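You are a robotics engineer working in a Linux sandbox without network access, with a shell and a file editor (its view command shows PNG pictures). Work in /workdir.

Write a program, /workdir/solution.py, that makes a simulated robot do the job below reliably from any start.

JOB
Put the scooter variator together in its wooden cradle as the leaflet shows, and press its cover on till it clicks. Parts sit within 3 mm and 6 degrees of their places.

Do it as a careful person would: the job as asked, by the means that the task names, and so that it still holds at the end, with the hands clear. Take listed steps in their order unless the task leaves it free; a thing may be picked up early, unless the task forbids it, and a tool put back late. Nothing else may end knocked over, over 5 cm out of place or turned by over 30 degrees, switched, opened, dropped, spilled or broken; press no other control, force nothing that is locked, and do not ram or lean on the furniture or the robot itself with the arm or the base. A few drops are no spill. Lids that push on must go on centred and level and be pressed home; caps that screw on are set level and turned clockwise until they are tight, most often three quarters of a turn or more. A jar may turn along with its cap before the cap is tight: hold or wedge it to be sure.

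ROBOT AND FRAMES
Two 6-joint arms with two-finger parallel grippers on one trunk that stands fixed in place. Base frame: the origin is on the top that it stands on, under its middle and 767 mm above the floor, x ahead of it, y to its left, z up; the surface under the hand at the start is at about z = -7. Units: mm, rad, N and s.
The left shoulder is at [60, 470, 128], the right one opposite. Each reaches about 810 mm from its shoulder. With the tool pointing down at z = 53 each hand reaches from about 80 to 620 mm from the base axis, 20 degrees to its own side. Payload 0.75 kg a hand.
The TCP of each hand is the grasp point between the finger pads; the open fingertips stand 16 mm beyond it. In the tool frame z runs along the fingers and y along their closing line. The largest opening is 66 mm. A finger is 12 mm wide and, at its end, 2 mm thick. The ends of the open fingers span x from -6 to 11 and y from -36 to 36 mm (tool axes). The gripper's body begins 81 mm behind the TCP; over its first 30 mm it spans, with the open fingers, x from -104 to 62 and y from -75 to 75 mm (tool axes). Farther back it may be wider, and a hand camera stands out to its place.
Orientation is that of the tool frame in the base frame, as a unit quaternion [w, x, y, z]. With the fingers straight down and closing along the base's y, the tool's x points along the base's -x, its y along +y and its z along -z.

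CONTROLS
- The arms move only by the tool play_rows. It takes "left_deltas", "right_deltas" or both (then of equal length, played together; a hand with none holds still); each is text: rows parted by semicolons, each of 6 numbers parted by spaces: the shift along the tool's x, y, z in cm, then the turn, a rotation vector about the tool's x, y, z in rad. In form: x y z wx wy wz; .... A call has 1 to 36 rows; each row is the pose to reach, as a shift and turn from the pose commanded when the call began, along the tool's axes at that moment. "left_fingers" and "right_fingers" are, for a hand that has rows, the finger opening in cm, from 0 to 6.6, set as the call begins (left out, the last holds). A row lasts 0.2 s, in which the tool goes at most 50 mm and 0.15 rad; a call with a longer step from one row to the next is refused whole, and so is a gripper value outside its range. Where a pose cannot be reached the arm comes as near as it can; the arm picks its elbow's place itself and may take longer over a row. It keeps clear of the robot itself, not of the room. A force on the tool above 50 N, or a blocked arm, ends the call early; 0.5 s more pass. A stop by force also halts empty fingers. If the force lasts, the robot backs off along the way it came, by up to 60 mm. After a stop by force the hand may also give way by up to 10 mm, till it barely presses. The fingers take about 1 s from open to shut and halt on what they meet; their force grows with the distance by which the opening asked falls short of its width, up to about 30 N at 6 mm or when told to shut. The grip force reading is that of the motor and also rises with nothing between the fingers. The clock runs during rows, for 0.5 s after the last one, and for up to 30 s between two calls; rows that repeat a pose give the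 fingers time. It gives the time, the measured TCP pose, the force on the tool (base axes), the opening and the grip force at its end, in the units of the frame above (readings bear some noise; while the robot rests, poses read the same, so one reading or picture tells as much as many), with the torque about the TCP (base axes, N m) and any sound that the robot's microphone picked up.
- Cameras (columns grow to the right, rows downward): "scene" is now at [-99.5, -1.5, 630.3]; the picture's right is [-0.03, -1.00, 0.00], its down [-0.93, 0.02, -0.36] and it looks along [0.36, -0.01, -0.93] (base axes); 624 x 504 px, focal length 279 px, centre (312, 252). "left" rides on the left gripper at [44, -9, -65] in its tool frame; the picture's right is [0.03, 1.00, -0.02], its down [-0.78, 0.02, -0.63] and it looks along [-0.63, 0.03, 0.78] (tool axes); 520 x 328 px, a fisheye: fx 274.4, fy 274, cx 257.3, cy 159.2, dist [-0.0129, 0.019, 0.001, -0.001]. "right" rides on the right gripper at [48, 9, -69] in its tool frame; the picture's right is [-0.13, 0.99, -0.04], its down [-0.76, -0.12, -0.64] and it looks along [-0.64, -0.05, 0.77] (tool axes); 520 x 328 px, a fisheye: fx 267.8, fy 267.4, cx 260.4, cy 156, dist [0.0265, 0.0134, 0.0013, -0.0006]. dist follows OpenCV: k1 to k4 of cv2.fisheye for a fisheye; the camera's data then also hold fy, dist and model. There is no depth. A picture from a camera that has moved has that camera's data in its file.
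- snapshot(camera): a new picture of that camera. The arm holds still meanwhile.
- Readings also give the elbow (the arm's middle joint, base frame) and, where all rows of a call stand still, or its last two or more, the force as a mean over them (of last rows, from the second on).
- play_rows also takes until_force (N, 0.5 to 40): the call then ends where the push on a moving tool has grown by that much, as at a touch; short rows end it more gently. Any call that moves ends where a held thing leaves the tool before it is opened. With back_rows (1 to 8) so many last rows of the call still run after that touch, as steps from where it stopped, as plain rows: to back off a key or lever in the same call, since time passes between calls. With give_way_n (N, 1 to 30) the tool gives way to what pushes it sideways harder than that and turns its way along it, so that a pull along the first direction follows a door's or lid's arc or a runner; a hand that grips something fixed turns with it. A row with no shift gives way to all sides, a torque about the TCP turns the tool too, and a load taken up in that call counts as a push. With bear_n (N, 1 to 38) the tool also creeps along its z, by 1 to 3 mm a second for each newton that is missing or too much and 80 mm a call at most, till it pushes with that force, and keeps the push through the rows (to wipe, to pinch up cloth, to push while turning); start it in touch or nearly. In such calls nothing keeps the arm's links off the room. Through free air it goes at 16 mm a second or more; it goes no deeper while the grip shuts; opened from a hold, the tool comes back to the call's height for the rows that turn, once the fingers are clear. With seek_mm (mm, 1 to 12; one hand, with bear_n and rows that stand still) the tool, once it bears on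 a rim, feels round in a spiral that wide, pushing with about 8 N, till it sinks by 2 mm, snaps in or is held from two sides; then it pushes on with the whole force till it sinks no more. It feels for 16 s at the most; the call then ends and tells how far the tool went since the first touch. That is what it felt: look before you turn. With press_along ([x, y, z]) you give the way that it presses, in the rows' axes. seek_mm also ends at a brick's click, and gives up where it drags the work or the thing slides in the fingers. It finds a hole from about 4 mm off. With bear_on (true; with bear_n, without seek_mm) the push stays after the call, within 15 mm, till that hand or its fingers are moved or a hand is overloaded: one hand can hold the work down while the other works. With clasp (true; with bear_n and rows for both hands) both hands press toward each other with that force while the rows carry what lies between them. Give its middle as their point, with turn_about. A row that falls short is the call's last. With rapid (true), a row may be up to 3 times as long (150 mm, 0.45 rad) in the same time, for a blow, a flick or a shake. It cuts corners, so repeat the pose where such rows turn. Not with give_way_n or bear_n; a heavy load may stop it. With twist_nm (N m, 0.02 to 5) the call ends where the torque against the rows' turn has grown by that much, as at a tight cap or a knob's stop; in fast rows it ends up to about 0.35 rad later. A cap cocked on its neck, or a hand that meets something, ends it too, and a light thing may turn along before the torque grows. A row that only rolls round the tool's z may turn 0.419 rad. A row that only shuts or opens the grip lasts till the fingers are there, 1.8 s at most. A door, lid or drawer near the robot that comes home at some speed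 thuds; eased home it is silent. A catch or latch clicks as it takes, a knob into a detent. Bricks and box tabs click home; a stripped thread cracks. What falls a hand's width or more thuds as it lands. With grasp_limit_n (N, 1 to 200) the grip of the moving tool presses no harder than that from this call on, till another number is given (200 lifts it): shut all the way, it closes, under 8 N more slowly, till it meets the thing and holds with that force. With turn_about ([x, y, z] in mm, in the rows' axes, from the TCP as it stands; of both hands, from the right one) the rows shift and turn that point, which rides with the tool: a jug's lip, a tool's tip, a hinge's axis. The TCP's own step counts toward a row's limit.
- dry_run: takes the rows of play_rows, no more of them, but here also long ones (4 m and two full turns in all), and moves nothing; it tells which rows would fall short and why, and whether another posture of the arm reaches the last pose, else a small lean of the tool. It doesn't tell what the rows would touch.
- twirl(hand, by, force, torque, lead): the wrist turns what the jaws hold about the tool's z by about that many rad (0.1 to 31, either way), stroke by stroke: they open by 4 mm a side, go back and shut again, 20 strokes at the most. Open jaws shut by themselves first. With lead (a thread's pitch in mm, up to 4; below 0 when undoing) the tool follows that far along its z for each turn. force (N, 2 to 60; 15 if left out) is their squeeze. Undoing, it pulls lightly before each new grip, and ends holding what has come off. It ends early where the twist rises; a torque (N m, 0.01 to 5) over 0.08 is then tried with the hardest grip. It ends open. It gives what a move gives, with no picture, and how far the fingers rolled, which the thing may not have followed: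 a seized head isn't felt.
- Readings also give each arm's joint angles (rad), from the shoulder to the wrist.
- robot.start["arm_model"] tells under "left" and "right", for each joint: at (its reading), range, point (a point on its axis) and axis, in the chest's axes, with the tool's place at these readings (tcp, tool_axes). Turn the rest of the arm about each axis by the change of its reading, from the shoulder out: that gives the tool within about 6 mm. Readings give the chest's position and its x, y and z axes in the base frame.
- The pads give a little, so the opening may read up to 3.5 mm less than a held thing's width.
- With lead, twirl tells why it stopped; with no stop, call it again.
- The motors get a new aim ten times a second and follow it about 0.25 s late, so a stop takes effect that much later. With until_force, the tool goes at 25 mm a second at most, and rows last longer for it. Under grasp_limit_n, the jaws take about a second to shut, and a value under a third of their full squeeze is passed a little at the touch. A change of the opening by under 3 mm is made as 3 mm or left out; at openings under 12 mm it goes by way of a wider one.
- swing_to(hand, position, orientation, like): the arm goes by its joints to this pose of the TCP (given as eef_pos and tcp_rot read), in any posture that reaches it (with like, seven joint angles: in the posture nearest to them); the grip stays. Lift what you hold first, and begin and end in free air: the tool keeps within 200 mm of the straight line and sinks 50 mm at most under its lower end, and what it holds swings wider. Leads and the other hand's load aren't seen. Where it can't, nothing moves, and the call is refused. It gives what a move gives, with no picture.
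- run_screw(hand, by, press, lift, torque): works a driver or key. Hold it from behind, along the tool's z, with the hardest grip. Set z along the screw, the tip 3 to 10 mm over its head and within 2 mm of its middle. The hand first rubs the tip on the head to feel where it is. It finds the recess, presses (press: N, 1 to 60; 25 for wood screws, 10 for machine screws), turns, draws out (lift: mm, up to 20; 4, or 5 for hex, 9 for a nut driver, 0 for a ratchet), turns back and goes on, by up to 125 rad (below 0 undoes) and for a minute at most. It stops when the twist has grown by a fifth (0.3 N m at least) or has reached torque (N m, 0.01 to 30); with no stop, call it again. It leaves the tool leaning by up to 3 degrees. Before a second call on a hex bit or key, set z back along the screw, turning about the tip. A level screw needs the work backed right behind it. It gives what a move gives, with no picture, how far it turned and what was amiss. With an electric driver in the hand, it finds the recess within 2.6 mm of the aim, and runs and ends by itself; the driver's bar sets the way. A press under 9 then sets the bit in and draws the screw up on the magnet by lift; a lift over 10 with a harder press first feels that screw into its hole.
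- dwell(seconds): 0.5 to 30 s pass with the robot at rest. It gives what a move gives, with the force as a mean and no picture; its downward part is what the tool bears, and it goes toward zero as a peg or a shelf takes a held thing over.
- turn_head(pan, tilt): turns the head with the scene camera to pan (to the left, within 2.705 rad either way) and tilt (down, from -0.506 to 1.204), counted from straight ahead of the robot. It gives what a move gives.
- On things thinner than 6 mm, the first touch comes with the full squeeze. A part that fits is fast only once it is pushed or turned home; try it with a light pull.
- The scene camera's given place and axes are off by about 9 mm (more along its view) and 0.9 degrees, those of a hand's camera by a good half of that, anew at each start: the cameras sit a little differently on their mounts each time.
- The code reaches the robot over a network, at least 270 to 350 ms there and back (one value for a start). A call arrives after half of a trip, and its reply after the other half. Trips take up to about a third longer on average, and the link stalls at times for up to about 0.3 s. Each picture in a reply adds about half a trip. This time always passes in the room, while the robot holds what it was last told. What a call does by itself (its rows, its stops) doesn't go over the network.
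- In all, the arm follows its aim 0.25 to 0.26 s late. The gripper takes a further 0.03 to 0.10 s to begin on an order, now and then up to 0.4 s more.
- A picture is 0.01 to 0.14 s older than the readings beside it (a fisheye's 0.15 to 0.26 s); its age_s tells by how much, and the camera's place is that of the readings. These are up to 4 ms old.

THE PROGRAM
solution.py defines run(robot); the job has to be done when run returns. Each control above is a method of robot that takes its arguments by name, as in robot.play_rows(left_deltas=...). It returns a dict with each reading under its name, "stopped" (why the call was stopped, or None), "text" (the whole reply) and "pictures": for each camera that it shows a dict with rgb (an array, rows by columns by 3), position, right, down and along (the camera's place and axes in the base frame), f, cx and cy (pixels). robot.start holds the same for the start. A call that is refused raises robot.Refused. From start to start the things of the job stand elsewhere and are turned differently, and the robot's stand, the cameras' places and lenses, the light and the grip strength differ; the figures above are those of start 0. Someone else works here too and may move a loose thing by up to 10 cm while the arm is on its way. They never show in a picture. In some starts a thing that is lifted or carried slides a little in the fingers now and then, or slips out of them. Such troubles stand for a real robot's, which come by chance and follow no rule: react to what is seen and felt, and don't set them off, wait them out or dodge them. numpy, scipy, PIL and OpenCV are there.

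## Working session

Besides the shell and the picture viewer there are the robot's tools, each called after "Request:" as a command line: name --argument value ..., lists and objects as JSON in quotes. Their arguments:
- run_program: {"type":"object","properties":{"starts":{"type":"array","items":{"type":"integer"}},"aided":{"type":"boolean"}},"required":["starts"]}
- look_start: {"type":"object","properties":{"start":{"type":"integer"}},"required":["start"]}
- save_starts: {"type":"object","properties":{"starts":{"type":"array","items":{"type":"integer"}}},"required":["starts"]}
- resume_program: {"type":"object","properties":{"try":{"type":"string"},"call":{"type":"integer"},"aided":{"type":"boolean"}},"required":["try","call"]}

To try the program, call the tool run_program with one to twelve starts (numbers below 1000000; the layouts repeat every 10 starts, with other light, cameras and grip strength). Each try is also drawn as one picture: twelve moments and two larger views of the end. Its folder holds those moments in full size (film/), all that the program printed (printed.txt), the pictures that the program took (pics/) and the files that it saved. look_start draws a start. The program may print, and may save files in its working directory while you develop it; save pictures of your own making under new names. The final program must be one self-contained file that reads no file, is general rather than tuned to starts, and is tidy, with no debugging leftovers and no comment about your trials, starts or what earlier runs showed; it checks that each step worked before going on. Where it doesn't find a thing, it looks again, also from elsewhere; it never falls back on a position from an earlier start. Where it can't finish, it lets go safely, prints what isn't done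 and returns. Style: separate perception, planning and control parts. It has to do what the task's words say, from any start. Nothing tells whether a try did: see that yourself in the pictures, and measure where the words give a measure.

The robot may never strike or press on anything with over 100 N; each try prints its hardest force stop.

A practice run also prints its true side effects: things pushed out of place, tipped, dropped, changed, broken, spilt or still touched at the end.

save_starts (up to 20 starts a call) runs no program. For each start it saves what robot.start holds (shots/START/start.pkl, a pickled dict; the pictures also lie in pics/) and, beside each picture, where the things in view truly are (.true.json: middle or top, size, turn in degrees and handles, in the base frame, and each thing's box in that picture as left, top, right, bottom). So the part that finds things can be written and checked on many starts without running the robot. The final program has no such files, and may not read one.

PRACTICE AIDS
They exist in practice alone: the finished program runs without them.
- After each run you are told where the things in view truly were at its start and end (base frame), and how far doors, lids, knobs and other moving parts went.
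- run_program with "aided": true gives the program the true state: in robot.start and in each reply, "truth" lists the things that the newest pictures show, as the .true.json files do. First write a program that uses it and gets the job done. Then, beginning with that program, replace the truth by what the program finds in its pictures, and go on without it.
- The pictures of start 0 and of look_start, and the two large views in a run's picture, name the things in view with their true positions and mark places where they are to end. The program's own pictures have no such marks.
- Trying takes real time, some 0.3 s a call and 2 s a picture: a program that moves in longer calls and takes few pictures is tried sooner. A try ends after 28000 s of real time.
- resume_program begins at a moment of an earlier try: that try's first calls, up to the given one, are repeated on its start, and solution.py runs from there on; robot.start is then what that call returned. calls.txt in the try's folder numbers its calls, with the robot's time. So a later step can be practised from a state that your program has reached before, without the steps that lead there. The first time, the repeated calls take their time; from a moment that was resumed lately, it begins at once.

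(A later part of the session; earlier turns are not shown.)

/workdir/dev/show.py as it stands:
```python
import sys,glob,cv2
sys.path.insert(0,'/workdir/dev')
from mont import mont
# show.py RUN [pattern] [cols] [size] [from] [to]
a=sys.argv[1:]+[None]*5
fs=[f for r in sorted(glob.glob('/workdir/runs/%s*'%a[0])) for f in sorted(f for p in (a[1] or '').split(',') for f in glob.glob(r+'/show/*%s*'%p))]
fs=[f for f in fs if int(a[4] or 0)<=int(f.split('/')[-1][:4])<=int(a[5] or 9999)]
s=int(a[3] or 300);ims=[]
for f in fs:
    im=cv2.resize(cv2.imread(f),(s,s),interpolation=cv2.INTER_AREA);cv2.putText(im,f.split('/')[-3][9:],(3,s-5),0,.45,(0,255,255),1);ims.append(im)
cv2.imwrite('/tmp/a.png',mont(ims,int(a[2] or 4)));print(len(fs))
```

Request:
run_program --starts '[101,102,103,104,106,107,109,110]' --aided true

```text
start 101: the program ran to its end; ended at 1579 s after 885 calls; force stops 0; side effects: none; picture: runs/039_start101/film.png
truly, at the start (base frame, mm): yellow roller middle [209.0, 223.0, 19.0], turned -156.0 degrees; yellow roller middle [194.0, 185.0, 19.0], turned -173.0 degrees; yellow roller middle [220.0, 129.0, 19.0], turned -7.0 degrees; yellow roller middle [245.0, 239.0, 19.0], turned 10.0 degrees; yellow roller middle [155.0, 271.0, 19.0], turned 171.0 degrees; yellow roller middle [277.0, 136.0, 19.0], turned 173.0 degrees; ramp plate middle [238.0, -76.0, 25.0], turned -49.0 degrees; slide piece middle [149.0, -29.0, 5.0], turned 90.0 degrees; slide piece middle [158.0, 144.0, 17.0], turned -56.0 degrees; slide piece middle [272.0, 186.0, 17.0], turned 29.0 degrees; variator cover middle [332.0, -135.0, 24.0], turned 160.0 degrees; rag middle [294.0, -403.0, 17.0], its own corners [[288.0, -393.0, 9.0], [322.0,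 -415.0, 0.0], [451.0, -370.0, 0.0], [222.0, -331.0, 5.0]], 45% lying open; variator leaflet middle [490.0, 48.0, 136.0], turned -83.0 degrees; drive plate middle [693.0, -292.0, 18.0], turned -84.0 degrees; variator pulley middle [270.0, 32.0, 31.0], turned -83.0 degrees; blue parts board middle [270.0, 32.0, 11.0], turned -83.0 degrees
truly, at the end (base frame, mm): ramp plate middle [270.0, 33.0, 47.0], turned -80.0 degrees; slide piece middle [294.0, 4.0, 44.0], turned -51.0 degrees; slide piece middle [233.0, 27.0, 44.0], turned -171.0 degrees; variator cover middle [270.0, 33.0, 50.0], turned -159.0 degrees; rag middle [294.0, -403.0, 17.0], its own corners [[288.0, -393.0, 9.0], [322.0, -415.0, 0.0], [451.0, -370.0, 0.0], [222.0, -331.0, 5.0]], 45% lying open
The variator is together, and its cover has clicked.

start 102: the program ran to its end; ended at 5166 s after 2081 calls; force stops 0; side effects: none; picture: runs/039_start102/film.png
truly, at the start (base frame, mm): yellow roller middle [183.0, 130.0, 11.0], turned -169.0 degrees; yellow roller middle [160.0, 15.0, 11.0], turned -84.0 degrees; yellow roller middle [310.0, -87.0, 11.0], turned 121.0 degrees; yellow roller middle [204.0, 224.0, 11.0], turned -8.0 degrees; yellow roller middle [208.0, 172.0, 11.0], turned 177.0 degrees; yellow roller middle [263.0, 127.0, 11.0], turned 109.0 degrees; ramp plate middle [224.0, -84.0, 17.0], turned -139.0 degrees; slide piece middle [177.0, 177.0, 9.0], turned -178.0 degrees; slide piece middle [147.0, 229.0, 9.0], turned -51.0 degrees; slide piece middle [115.0, 174.0, -2.0], turned 29.0 degrees; variator cover middle [300.0, -172.0, 16.0], turned 74.0 degrees; variator leaflet middle [473.0, 36.0, 128.0], turned -84.0 degrees; variator pulley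 middle [253.0, 21.0, 23.0], turned -84.0 degrees; blue parts board middle [253.0, 22.0, 3.0], turned -84.0 degrees; rag middle [273.0, -414.0, 9.0], its own corners [[267.0, -404.0, 0.0], [301.0, -426.0, -9.0], [431.0, -382.0, -8.0], [202.0, -341.0, -4.0]], 45% lying open
truly, at the end (base frame, mm): ramp plate middle [253.0, 21.0, 39.0], turned -84.0 degrees; slide piece middle [215.0, 17.0, 37.0], turned -174.0 degrees; slide piece middle [275.0, -9.0, 36.0], turned -55.0 degrees; variator cover middle [300.0, -172.0, 16.0], turned 74.0 degrees; rag middle [273.0, -414.0, 9.0], its own corners [[267.0, -404.0, 0.0], [301.0, -426.0, -9.0], [431.0, -382.0, -8.0], [202.0, -341.0, -4.0]], 45% lying open
Stopped, as a slide piece was not found or would not stay in its seat. Not done: fit 1 x slide piece, fit 1 x cover, press the cover on.

start 103: the program ran to its end; ended at 4718 s after 2382 calls; force stops 0; side effects: va roller5 on the floor; picture: runs/039_start103/film.png
truly, at the start (base frame, mm): yellow roller middle [188.0, 245.0, 19.0], turned -160.0 degrees; yellow roller middle [197.0, 193.0, 19.0], turned 176.0 degrees; yellow roller middle [238.0, 145.0, 19.0], turned -2.0 degrees; yellow roller middle [272.0, 247.0, 19.0], turned -180.0 degrees; yellow roller middle [275.0, 197.0, 19.0], turned 0.0 degrees; yellow roller middle [298.0, 148.0, 19.0], turned -163.0 degrees; ramp plate middle [242.0, -90.0, 26.0], turned 9.0 degrees; slide piece middle [117.0, 297.0, 5.0], turned 45.0 degrees; slide piece middle [194.0, 316.0, 5.0], turned -167.0 degrees; slide piece middle [396.0, 330.0, 4.0], turned -105.0 degrees; variator cover middle [365.0, -163.0, 25.0], turned 93.0 degrees; variator leaflet middle [507.0, 33.0, 132.0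], turned -86.0 degrees; variator pulley middle [287.0, 28.0, 32.0], turned -86.0 degrees; blue parts board middle [287.0, 28.0, 11.0], turned -86.0 degrees; rag middle [288.0, -408.0, 16.0], its own corners [[283.0, -397.0, 7.0], [316.0, -422.0, -2.0], [447.0, -383.0, -1.0], [220.0, -332.0, 3.0]], 45% lying open
truly, at the end (base frame, mm): yellow roller middle [266.0, 14.0, 33.0], turned -145.0 degrees; yellow roller middle [263.0, 40.0, 33.0], turned 154.0 degrees; yellow roller middle [310.0, 16.0, 33.0], turned 153.0 degrees; yellow roller middle [289.0, 2.0, 33.0], turned -87.0 degrees; yellow roller middle [309.0, 42.0, 33.0], turned 34.0 degrees; ramp plate middle [242.0, -90.0, 26.0], turned 9.0 degrees; slide piece middle [117.0, 297.0, 5.0], turned 45.0 degrees; slide piece middle [194.0, 316.0, 5.0], turned -167.0 degrees; slide piece middle [396.0, 330.0, 4.0], turned -105.0 degrees; variator cover middle [365.0, -163.0, 25.0], turned 93.0 degrees; rag middle [288.0, -408.0, 16.0], its own corners [[283.0, -397.0, 7.0], [316.0, -422.0, -2.0], [447.0, -383.0, -1.0], [220.0, -332.0, 3.0]], 45% lying open
Stopped, as a roller was not found or would not stay in its seat. Not done: fit 1 x roller, fit 1 x ramp plate, fit 3 x slide piece, fit 1 x cover, press the cover on.

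start 104: the program ran to its end; ended at 2144 s after 1131 calls; force stops 0; side effects: none; picture: runs/039_start104/film.png
truly, at the start (base frame, mm): yellow roller middle [227.0, 199.0, 12.0], turned 96.0 degrees; yellow roller middle [190.0, 187.0, 12.0], turned -168.0 degrees; yellow roller middle [174.0, 144.0, 12.0], turned -174.0 degrees; yellow roller middle [223.0, 237.0, 12.0], turned 7.0 degrees; yellow roller middle [323.0, 178.0, 12.0], turned -124.0 degrees; yellow roller middle [232.0, 150.0, 12.0], turned -171.0 degrees; ramp plate middle [208.0, -80.0, 19.0], turned 60.0 degrees; slide piece middle [73.0, 212.0, -2.0], turned 50.0 degrees; slide piece middle [164.0, 241.0, 11.0], turned 97.0 degrees; slide piece middle [130.0, 182.0, 11.0], turned 174.0 degrees; variator cover middle [325.0, -142.0, 18.0], turned -65.0 degrees; variator leaflet middle [477.0, 38.0, 122.0], turned -84.0 degrees; variator pulley middle [245.0, 34.0, 25.0], turned -84.0 degrees; blue parts board middle [245.0, 34.0, 4.0], turned -84.0 degrees; drive plate middle [607.0, -275.0, 9.0], turned -50.0 degrees; rag middle [265.0, -401.0, 10.0], its own corners [[259.0, -391.0, 1.0], [292.0, -414.0, -8.0], [422.0, -370.0, -7.0], [193.0, -328.0, -3.0]], 45% lying open
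truly, at the end (base frame, mm): ramp plate middle [245.0, 36.0, 41.0], turned 157.0 degrees; slide piece middle [208.0, 32.0, 38.0], turned -173.0 degrees; slide piece middle [260.0, 72.0, 38.0], turned 68.0 degrees; slide piece middle [269.0, 6.0, 38.0], turned -53.0 degrees; variator cover middle [245.0, 37.0, 44.0], turned 93.0 degrees; rag middle [265.0, -401.0, 10.0], its own corners [[259.0, -391.0, 1.0], [292.0, -414.0, -8.0], [422.0, -370.0, -7.0], [193.0, -328.0, -3.0]], 45% lying open; drive plate middle [607.0, -275.0, 9.0], turned -50.0 degrees
The variator is together, and its cover has clicked.

start 106: the program ran to its end; ended at 5158 s after 2376 calls; force stops 0; side effects: none; picture: runs/039_start106/film.png
truly, at the start (base frame, mm): yellow roller middle [167.0, 275.0, 16.0], turned -140.0 degrees; yellow roller middle [234.0, 255.0, 16.0], turned -8.0 degrees; yellow roller middle [219.0, 207.0, 16.0], turned -85.0 degrees; yellow roller middle [269.0, 296.0, 16.0], turned 175.0 degrees; yellow roller middle [293.0, 255.0, 16.0], turned -169.0 degrees; yellow roller middle [235.0, 341.0, 16.0], turned -68.0 degrees; ramp plate middle [263.0, -31.0, 23.0], turned -21.0 degrees; slide piece middle [277.0, 213.0, 14.0], turned 174.0 degrees; slide piece middle [211.0, 304.0, 14.0], turned 174.0 degrees; slide piece middle [370.0, 8.0, 14.0], turned -23.0 degrees; variator cover middle [365.0, -69.0, 22.0], turned 85.0 degrees; rag middle [297.0, -339.0, 14.0], its own corners [[291.0, -329.0, 5.0], [325.0, -352.0, -4.0], [455.0, -311.0, -3.0], [227.0, -264.0, 1.0]], 45% lying open; variator pulley middle [287.0, 97.0, 29.0], turned -85.0 degrees; variator leaflet middle [512.0, 96.0, 125.0], turned -85.0 degrees; drive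 plate middle [669.0, -198.0, 14.0], turned -77.0 degrees; blue parts board middle [287.0, 97.0, 8.0], turned -85.0 degrees
truly, at the end (base frame, mm): yellow roller middle [309.0, 86.0, 30.0], turned -25.0 degrees; yellow roller middle [266.0, 83.0, 30.0], turned 35.0 degrees; yellow roller middle [263.0, 108.0, 30.0], turned -24.0 degrees; yellow roller middle [307.0, 112.0, 30.0], turned 35.0 degrees; yellow roller middle [289.0, 72.0, 30.0], turned -85.0 degrees; yellow roller middle [401.0, 180.0, 4.0], turned 178.0 degrees; ramp plate middle [263.0, -31.0, 23.0], turned -21.0 degrees; slide piece middle [279.0, 212.0, 15.0], turned 154.0 degrees; slide piece middle [211.0, 304.0, 14.0], turned 174.0 degrees; slide piece middle [370.0, 8.0, 14.0], turned -23.0 degrees; variator cover middle [365.0, -69.0, 22.0], turned 85.0 degrees; rag middle [297.0, -339.0, 14.0], its own corners [[291.0, -329.0, 5.0], [325.0, -352.0, -4.0], [455.0, -311.0, -3.0], [227.0, -264.0, 1.0]], 45% lying open; variator pulley middle [287.0, 97.0, 29.0], turned -85.0 degrees; blue parts board middle [287.0, 97.0, 8.0], turned -85.0 degrees; variator leaflet middle [512.0, 96.0, 125.0], turned -85.0 degrees
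Stopped, as a roller was not found or would not stay in its seat. Not done: fit 1 x roller, fit 1 x ramp plate, fit 3 x slide piece, fit 1 x cover, press the cover on.

start 107: the program ran to its end; ended at 6148 s after 2655 calls; force stops 0; side effects: none; picture: runs/039_start107/film.png
truly, at the start (base frame, mm): yellow roller middle [203.0, 176.0, 13.0], turned 96.0 degrees; yellow roller middle [347.0, 271.0, 13.0], turned 113.0 degrees; yellow roller middle [209.0, 127.0, 13.0], turned -175.0 degrees; yellow roller middle [158.0, 254.0, 13.0], turned 146.0 degrees; yellow roller middle [261.0, 183.0, 13.0], turned 98.0 degrees; yellow roller middle [267.0, 134.0, 13.0], turned 4.0 degrees; ramp plate middle [252.0, -115.0, 20.0], turned -98.0 degrees; slide piece middle [363.0, 322.0, 0.0], turned -46.0 degrees; slide piece middle [233.0, 239.0, 12.0], turned 162.0 degrees; slide piece middle [197.0, 223.0, 12.0], turned -173.0 degrees; variator cover middle [355.0, -181.0, 19.0], turned -77.0 degrees; variator pulley middle [281.0, 19.0, 26.0], turned -83.0 degrees; variator leaflet middle [508.0, 39.0, 125.0], turned -82.0 degrees; blue parts board middle [281.0, 19.0, 6.0], turned -83.0 degrees; cylinder head middle [691.0, 205.0, 44.0], turned -112.0 degrees; rag middle [306.0, -417.0, 11.0], its own corners [[300.0, -406.0, 3.0], [334.0, -428.0, -6.0], [463.0, -383.0, -6.0], [233.0, -344.0, -1.0]], 45% lying open
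truly, at the end (base frame, mm): ramp plate middle [253.0, 30.0, 42.0], turned 153.0 degrees; slide piece middle [448.0, 294.0, -1.0], turned 62.0 degrees; slide piece middle [215.0, 28.0, 39.0], turned -177.0 degrees; slide piece middle [274.0, -1.0, 39.0], turned -57.0 degrees; variator cover middle [310.0, -175.0, 19.0], turned -81.0 degrees; rag middle [306.0, -417.0, 11.0], its own corners [[300.0, -406.0, 3.0], [334.0, -428.0, -6.0], [463.0, -383.0, -6.0], [233.0, -344.0, -1.0]], 45% lying open
Stopped, as a slide piece was not found or would not stay in its seat. Not done: fit 1 x slide piece, fit 1 x cover, press the cover on.

start 109: the program ran to its end; ended at 1788 s after 936 calls; force stops 0; side effects: none; picture: runs/039_start109/film.png
truly, at the start (base frame, mm): yellow roller middle [175.0, 219.0, 14.0], turned -176.0 degrees; yellow roller middle [181.0, 170.0, 14.0], turned 5.0 degrees; yellow roller middle [322.0, -110.0, 14.0], turned -131.0 degrees; yellow roller middle [233.0, 226.0, 14.0], turned -173.0 degrees; yellow roller middle [239.0, 178.0, 14.0], turned 4.0 degrees; yellow roller middle [225.0, 118.0, 14.0], turned 77.0 degrees; ramp plate middle [235.0, -107.0, 21.0], turned -65.0 degrees; slide piece middle [290.0, 106.0, 13.0], turned -36.0 degrees; slide piece middle [117.0, 65.0, 1.0], turned -98.0 degrees; slide piece middle [186.0, 128.0, 13.0], turned -79.0 degrees; variator cover middle [323.0, -201.0, 20.0], turned 7.0 degrees; variator leaflet middle [479.0, 62.0, 131.0], turned -83.0 degrees; variator pulley middle [259.0, 12.0, 27.0], turned -83.0 degrees; blue parts board middle [259.0, 12.0, 6.0], turned -83.0 degrees; rag middle [285.0, -423.0, 12.0], its own corners [[278.0, -413.0, 3.0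], [313.0, -435.0, -6.0], [442.0, -389.0, -5.0], [212.0, -351.0, -1.0]], 45% lying open
truly, at the end (base frame, mm): ramp plate middle [260.0, 12.0, 43.0], turned -84.0 degrees; slide piece middle [221.0, 8.0, 40.0], turned -174.0 degrees; slide piece middle [282.0, -19.0, 41.0], turned -54.0 degrees; slide piece middle [275.0, 47.0, 40.0], turned 66.0 degrees; variator cover middle [260.0, 12.0, 47.0], turned -170.0 degrees; rag middle [285.0, -423.0, 12.0], its own corners [[278.0, -413.0, 3.0], [313.0, -435.0, -6.0], [442.0, -389.0, -5.0], [212.0, -351.0, -1.0]], 45% lying open; drive plate middle [673.0, -316.0, 11.0], turned -54.0 degrees
The variator is together, and its cover has clicked.

start 110: the program ran to its end; ended at 1618 s after 871 calls; force stops 0; side effects: none; picture: runs/039_start110/film.png
truly, at the start (base frame, mm): yellow roller middle [248.0, 234.0, 13.0], turned 179.0 degrees; yellow roller middle [248.0, 169.0, 13.0], turned 179.0 degrees; yellow roller middle [247.0, 139.0, 13.0], turned 179.0 degrees; yellow roller middle [288.0, 228.0, 13.0], turned 176.0 degrees; yellow roller middle [377.0, 274.0, 13.0], turned 153.0 degrees; yellow roller middle [304.0, 138.0, 13.0], turned -1.0 degrees; ramp plate middle [251.0, -104.0, 20.0], turned 58.0 degrees; slide piece middle [183.0, 80.0, 0.0], turned 22.0 degrees; slide piece middle [329.0, 175.0, 11.0], turned -12.0 degrees; slide piece middle [162.0, 94.0, -1.0], turned -8.0 degrees; variator cover middle [334.0, -180.0, 19.0], turned -83.0 degrees; variator pulley middle [302.0, 24.0, 25.0], turned -91.0 degrees; blue parts board middle [302.0, 24.0, 5.0], turned -91.0 degrees; variator leaflet middle [523.0, 10.0, 131.0], turned -91.0 degrees; rag middle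 [268.0, -411.0, 11.0], its own corners [[264.0, -400.0, 3.0], [294.0, -427.0, -7.0], [428.0, -399.0, -6.0], [206.0, -329.0, -1.0]], 45% lying open
truly, at the end (base frame, mm): ramp plate middle [302.0, 23.0, 41.0], turned -90.0 degrees; variator cover middle [302.0, 23.0, 45.0], turned -14.0 degrees; rag middle [268.0, -411.0, 11.0], its own corners [[264.0, -400.0, 3.0], [294.0, -427.0, -7.0], [428.0, -399.0, -6.0], [206.0, -329.0, -1.0]], 45% lying open
The variator is together, and its cover has clicked.
```

```bash
cd /workdir; for s in 101 102 103 104 106 107 109 110; do echo "== $s"; grep -e injected\ drop -e 'left the tool' -e 'looked round' -e 'SETBACK' -e Error -e 'seen.*False' runs/039_start$s/log.txt | grep -v 'SETBACK injected' | awk '{k=$0;gsub(/[-0-9. ]/,"",k);if(c[k]++<6)print}' | cut -c1-110 | head -24; done
```

```text
== 101
[174 311] !! injected drop roller [290.92  46.04  66.92]
[184 327]     seen r 24.20 a -28.0 z -4.85 yaw -29.9 tilt -49.1 0.77/212 False
[195 345] !! play_rows stopped in row 3 (left hand): the held thing left the tool; the commanded pose is now t
[196 346] SETBACK the left arm stopped: stopped in row 3 (left hand): the held thing left the tool; the comman
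[204 360]     seen r 24.77 a -25.9 z -4.53 yaw -31.2 tilt -38.0 0.75/210 False
[214 381] !! play_rows stopped in row 4 (left hand): the held thing left the tool; the commanded pose is now t
[215 382] SETBACK the left arm stopped: stopped in row 4 (left hand): the held thing left the tool; the comman
[223 395]     seen r 25.15 a -26.1 z -4.54 yaw -31.2 tilt -38.8 0.76/257 False
[233 419] SETBACK the fingers missed the roller
[241 434]     seen r 26.44 a -27.4 z -5.02 yaw -31.0 tilt -46.5 0.75/218 False
[251 452] SETBACK the fingers missed the roller
[259 466]     seen r 27.49 a -26.5 z -4.77 yaw -27.8 tilt -41.8 0.73/180 False
[269 482] SETBACK the fingers missed the roller
[277 496]     seen r 27.09 a -26.3 z -4.61 yaw -30.9 tilt -40.3 0.71/207 False
[286 514] SETBACK the fingers missed the roller
[307 559] !! injected drop roller [179.7   89.31  72.32]
[323 593]   looked round; missing 0
[325 600] SETBACK the roller is no longer where it was
[339 634]   looked round; missing 0
[565 1017] !! injected drop slide piece [269.66  76.94  70.03]
[627 1124] !! injected drop slide piece [174.52 -74.56  28.14]
[643 1163]   looked round; missing 0
[776 1392] !! injected drop cover [ 331.53 -136.47   20.85]
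[792 1434]   looked round; missing 0
== 102
[79 178] !! injected drop roller [311.17 -87.41  58.55]
[94 209]   looked round; missing 0
[172 351] SETBACK the roller is no longer where it was
[180 366]     seen r 76.95 a 55.1 z -22.66 yaw -243.4 tilt -3.5 0.84/127 False
[226 438] !! injected drop roller [192.87 122.99  59.81]
[242 475]   looked round; missing 0
[375 708] !! injected drop ramp plate [223.57 -83.08  30.02]
[385 724]     seen r 108.17 a -172.3 z -21.36 yaw -55.4 tilt 0.2 0.81/414 False
[468 882] !! injected drop slide piece [209.25  46.36  59.67]
[484 927]   looked round; missing 0
[484 927] SETBACK no hand can take hold of a slide piece
[496 972]   looked round; missing 0
[582 1132] SETBACK no hand can take hold of a slide piece
[595 1187]   looked round; missing 0
[601 1207] SETBACK no hand can take hold of a slide piece
[614 1255]   looked round; missing 0
[620 1274] SETBACK the slide piece is not where it was expected
[1573 3816] SETBACK no hand can take hold of a slide piece
== 103
[101 203] SETBACK the roller is no longer where it was
[115 233]   looked round; missing 0
[126 252] !! injected drop roller [306.15  74.9   84.01]
[141 281]   looked round; missing 1
[186 357] !! injected drop roller [311.21  15.79  65.48]
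[202 393]   looked round; missing 1
== 104
[113 232] !! injected drop roller [239.82  92.42  73.17]
[128 262]   looked round; missing 0
[318 574] !! injected drop ramp plate [239.94  35.87  66.82]
[427 756] !! injected drop slide piece [162.88 137.06  47.33]
[443 804]   looked round; missing 0
[459 834] SETBACK the left hand found no free way
[552 1020] SETBACK the left hand found no free way
[635 1184] SETBACK the left hand found no free way
[661 1236] SETBACK the slide piece has shifted in the fingers
[696 1294] SETBACK the fingers missed the slide piece
[710 1338]   looked round; missing 0
[727 1371] SETBACK the left hand found no free way
[822 1558] !! injected drop slide piece [ 92.41 206.06  42.81]
[838 1610]   looked round; missing 0
[955 1831] SETBACK the left hand found no place to look from
[1048 2005] !! injected drop cover [239.77  33.54  62.21]
[1057 2021]     seen r 0.47 a -171.2 z -1.96 yaw 0.1 tilt 3.9 0.78/723 False
== 106
[111 225] !! injected drop roller [271.39 212.29  77.68]
[126 256]   looked round; missing 1
[138 280] !! injected drop roller [239.64 236.42  78.64]
[153 313]   looked round; missing 1
[1005 2131] SETBACK no hand can take hold of a roller
[1018 2165]   looked round; missing 1
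== 107
[275 643] !! injected drop roller [269.56  75.58  57.2 ]
[304 700] !! injected drop ramp plate [274.79   6.85  64.93]
[396 907] SETBACK the pulley is no longer where it was
[486 1125] SETBACK the pulley is no longer where it was
[576 1338] SETBACK the pulley is no longer where it was
[667 1557] SETBACK the pulley is no longer where it was
[680 1598]   looked round; missing 0
[790 1789] !! injected drop slide piece [318.93 206.24  69.16]
[806 1838]   looked round; missing 0
[824 1882] !! injected drop slide piece [267.53  65.7   67.75]
[834 1899]     seen r 31.03 a 1.0 z 7.49 yaw -0.1 tilt 58.1 0.75/383 False
[1145 2393] SETBACK the slide piece is not where it was expected
[1158 2444]   looked round; missing 0
[1158 2444] SETBACK no hand can take hold of a slide piece
[1171 2496]   looked round; missing 0
[1216 2564] SETBACK the slide piece is not where it was expected
[1229 2607]   looked round; missing 1
[1745 3839] SETBACK the slide piece is not where it was expected
[1758 3889]   looked round; missing 1
== 109
[219 399] !! injected drop roller [187.8  152.28  61.93]
[235 434]   looked round; missing 0
[349 621] !! injected drop ramp plate [257.84   8.14  67.1 ]
[395 708] !! injected drop slide piece [288.74 102.96  24.66]
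[411 755]   looked round; missing 0
[429 791] !! injected drop slide piece [124.95  63.5   43.71]
[445 837]   looked round; missing 1
[513 953]     seen r 37.50 a 0.5 z 7.12 yaw -0.2 tilt 2.7 0.76/389 False
[852 1642] !! injected drop cover [ 320.97 -204.84   24.29]
[868 1682]   looked round; missing 0
== 110
[179 325] !! injected drop roller [310.33  38.15  58.91]
[189 343]     seen r 27.97 a 26.7 z -4.72 yaw -151.4 tilt -40.7 0.77/265 False
[200 365] !! injected drop roller [301.49  55.66  48.23]
[210 382]     seen r 24.55 a 27.5 z -4.54 yaw -151.2 tilt -47.1 0.72/221 False
[222 402] !! play_rows stopped in row 2 (left hand): the held thing left the tool; the commanded pose is now t
[223 403] SETBACK the left arm stopped: stopped in row 2 (left hand): the held thing left the tool; the comman
[231 417]     seen r 28.28 a 28.0 z -4.86 yaw -147.9 tilt -47.3 0.74/252 False
[413 733] !! injected drop ramp plate [289.43  -2.5   62.66]
[422 749]     seen r 62.13 a -174.6 z -4.72 yaw 16.3 tilt 33.5 0.57/338 False
[502 898] !! injected drop slide piece [305.74 127.51  43.08]
[518 945]   looked round; missing 0
[538 993] !! injected drop slide piece [ 210.46 -110.44   34.62]
[554 1042]   looked round; missing 0
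[793 1475] !! injected drop cover [ 324.31 -151.13   62.75]
[808 1511]   looked round; missing 0
```

```bash
cd /workdir && awk -F'[][ ]' '$2>=170 && $2<=400' runs/039_start107/log.txt | grep -v -e CHECKPOINT -e creep -e 'seen.*True' | cut -c1-170; python dev/show.py 039_start107 '*' 5 300 180 400
```

```text
[175 309]     off -0.12
[176 310]   grip -0.6 [-0.46 -0.06  1.01 -0.12 -0.03  0.53]
[179 317]   held [-0.04 -0.28  1.3 ] [-0.04  0.   -1.11] 0.89 pulley [0.19 0.17] 0.03 0.83
[190 329]   down left 0.5 r 25.02 a -88.8 z -5.59 yaw -90.0 tilt -0.3
[199 343]   track [-0.03  0.28 -0.03  0.03  0.07 -0.01] 0.83
[199 343]   review 4 truth (r25.1 a-151 z-8 y-150 t90) (r24.7 a31 z-8 y30 t90) (r24.3 a-29 z-8 y-30 t90) (r25.6 a91 z-8 y90 t90) pyaw -82.0
[199 343] insert roller [-57.51 162.63  10.76] left yaw -85 pitch 0 room 0.70 -> yaw -142 pitch -12 room 0.64 w 13.8/22.8
[203 355]   hover [ 0.56 -0.22  0.12 -0.    0.01  1.78] 0.91
[211 364]     off -0.55
[212 365]   grip -0.6 [-0.09 -0.25  0.35 -0.   -0.33  0.3 ]
[213 367]   burden -4.9 -14.2 [202.07 177.49  19.97] 13.2
[214 378]   burden -4.9 -13.4 [202.   177.64  19.95] 13.2
[215 389]   burden -4.9 -13.7 [201.91 177.8   20.05] 13.2
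[216 400]   burden -4.9 -12.5 [201.76 177.91  19.96] 13.2
[217 410]   burden -4.9 -12.8 [201.76 177.98  19.95] 13.2
[218 421]   burden -4.9 -12.7 [201.74 178.04  20.11] 13.2
[219 432]   burden -4.9 -12.6 [201.74 178.04  20.11] 13.2
[220 443]   burden -4.9 -13.0 [201.74 178.04  20.11] 13.2
[221 454]   burden -4.9 -12.0 [201.74 178.04  20.11] 13.2
[222 464]   burden -4.9 -14.3 [201.76 178.04  20.17] 13.2
[223 475]   burden -4.9 -4.9 [202.95 175.83  24.61] 13.2
[227 482]   held [-0.09 -0.25 -0.41] [-0.07  0.   -0.82] 0.80 pulley [-0.88  1.3 ] 0.11 0.86
[240 496]   down left -0.7 r 24.87 a 145.4 z -6.75 yaw -30.3 tilt -1.0
[249 511]   track [ 0.94  1.4  -0.29  0.08 -0.02  0.11] 0.84
[249 511]   review 5 truth (r24.8 a-88 z-8 y-91 t90) (r24.7 a-149 z-8 y-151 t90) (r25.1 a29 z-8 y30 t90) (r25.3 a-29 z-8 y-30 t90) (r25.0 a89 z-8 y90 t90) pyaw -82.0
[249 511] insert roller [ -0.41 162.6   10.65] left yaw -85 pitch 8 room 0.89 -> yaw -82 pitch 8 room 0.61 w 13.8/22.8
[253 519]   hover [ 0.72 -0.12  0.1  -0.    0.03  1.99] 0.90
[260 527]     off 0.14
[261 529]   grip -0.6 [ 0.03  0.24  0.73  0.02 -0.07 -0.24]
[262 530]   burden -4.3 -13.8 [258.71 184.5   18.16] 13.2
[263 541]   burden -4.3 -13.4 [258.53 184.66  18.3 ] 13.2
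[264 552]   burden -4.3 -13.5 [258.42 184.78  18.32] 13.2
[265 563]   burden -4.3 -12.9 [258.32 184.87  18.36] 13.2
[266 573]   burden -4.3 -12.3 [258.32 184.87  18.36] 13.2
[267 584]   burden -4.3 -13.3 [258.33 184.86  18.43] 13.2
[268 595]   burden -4.3 -12.3 [258.33 184.94  18.43] 13.2
[269 606]   burden -4.3 -12.4 [258.33 184.93  18.5 ] 13.2
[270 617]   burden -4.3 -12.3 [258.32 184.91  18.51] 13.2
[271 628]   burden -4.3 -12.0 [258.31 185.    18.59] 13.2
[272 638]   burden -4.3 -5.0 [259.15 183.39  23.49] 13.2
[275 643] !! injected drop roller [269.56  75.58  57.2 ]
[277 646] SETBACK injected
[285 659]   track [0.27 0.64 0.11 0.04 0.05 0.16] 0.83
[285 659]   review 6 truth (r25.0 a-92 z-8 y-91 t90) (r24.7 a-150 z-8 y-151 t90) (r26.0 a28 z-8 y29 t90) (r24.3 a-30 z-8 y-31 t90) (r25.3 a150 z-8 y149 t90) (r24.2 a89 z-
[285 659] insert ramp plate [ -43.68 -127.67   11.1 ] right yaw -68 pitch -8 room 0.69 -> yaw 69 pitch -8 room 0.61 w 26.6/35.6
[292 680]   track [-0.21  0.27 -0.   -0.03  0.02 -0.  ] 0.85
[294 685]   hover [ 0.03  0.47  0.45 -0.   -0.    0.06] 0.89
[301 693]     off -0.41
[302 694]   grip -0.9 [-0.17  0.09  1.09 -0.26 -0.    0.01]
[304 700] !! injected drop ramp plate [274.79   6.85  64.93]
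[306 704] SETBACK injected
[314 718]   track [-0.23  0.12 -0.08 -0.1  -0.03 -0.1 ] 0.31
[371 817]    cand slide piece [194.79 241.3   16.16] 4 0.59
[378 861]   examined [ -50.16 -348.51  -10.12] [0. 0. 1.] 0.16
[384 878]   examined [-226.49 -297.29  -11.35] [ 0.01 -0.    1.  ] 0.12
[390 893]   examined [  -2.34 -312.81  -10.85] [0.01 0.01 1.  ] 0.11
[396 907]   track [-0.54 -0.6  -0.36 -0.02 -0.07 -0.08] 0.31
[396 907] SETBACK the pulley is no longer where it was
12
```

View /workdir/runs/039_start107/film.png

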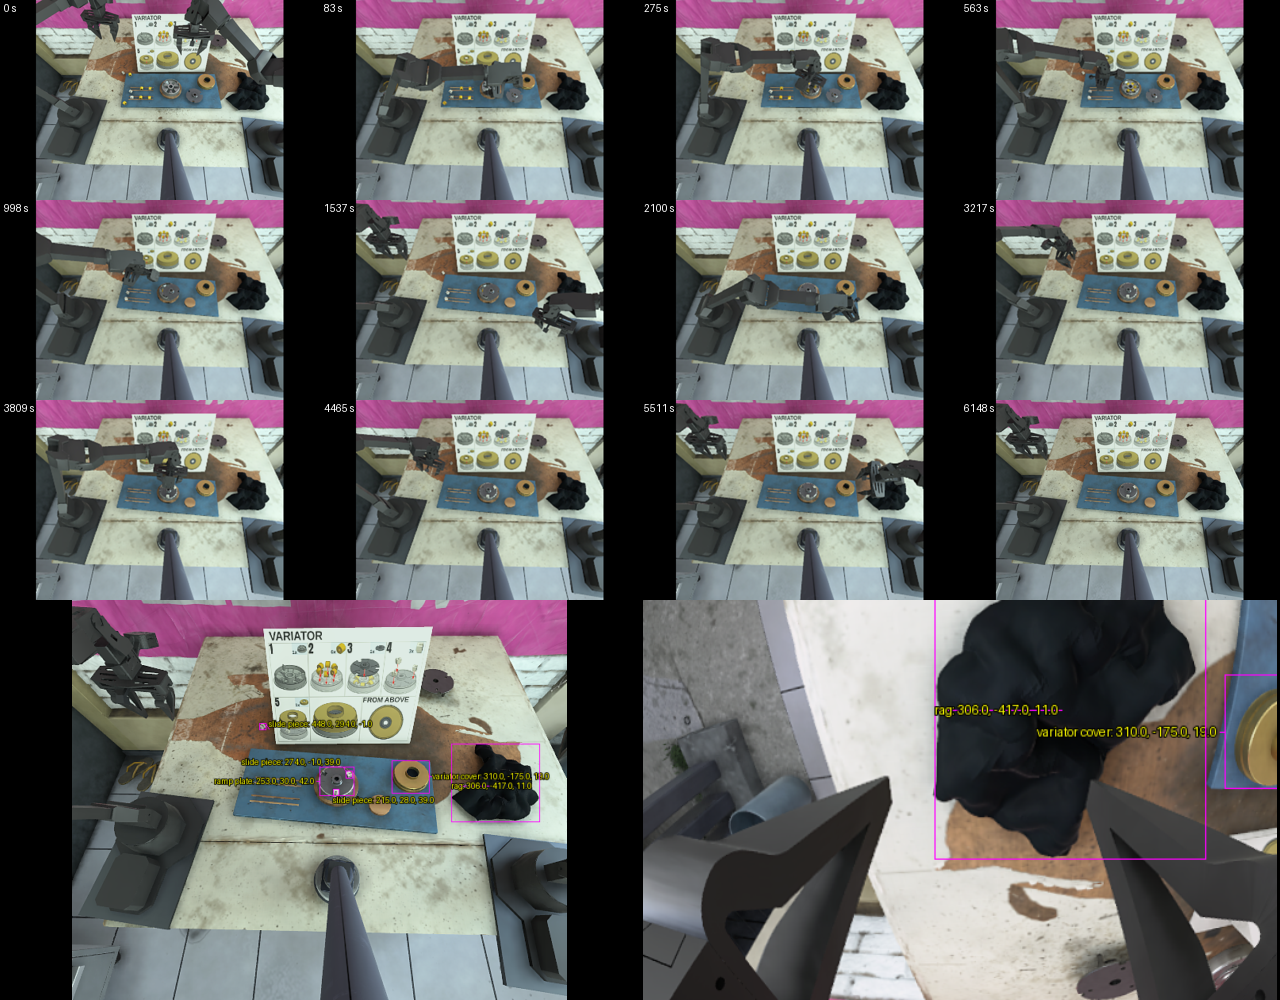

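```bash
cd /workdir && ls && wc -l src/* && cat dev/build.sh
```

```text
__pycache__
dev
pics
runs
shots
solution.py
src
start0
view
    33 src/00_head.py
   105 src/10_geometry.py
   360 src/15_shapes.py
   137 src/20_views.py
   104 src/25_fit.py
   113 src/28_bench.py
   167 src/30_calibration.py
   150 src/35_find.py
   147 src/40_assembly.py
   140 src/50_plan.py
   132 src/55_transfer.py
   164 src/60_arm.py
   396 src/70_job.py
  2148 total
#!/bin/bash
# build.sh [main file] : dev build with hooks
cd /workdir; cat src/*.py "$@" dev/hooks.py > solution.py
```

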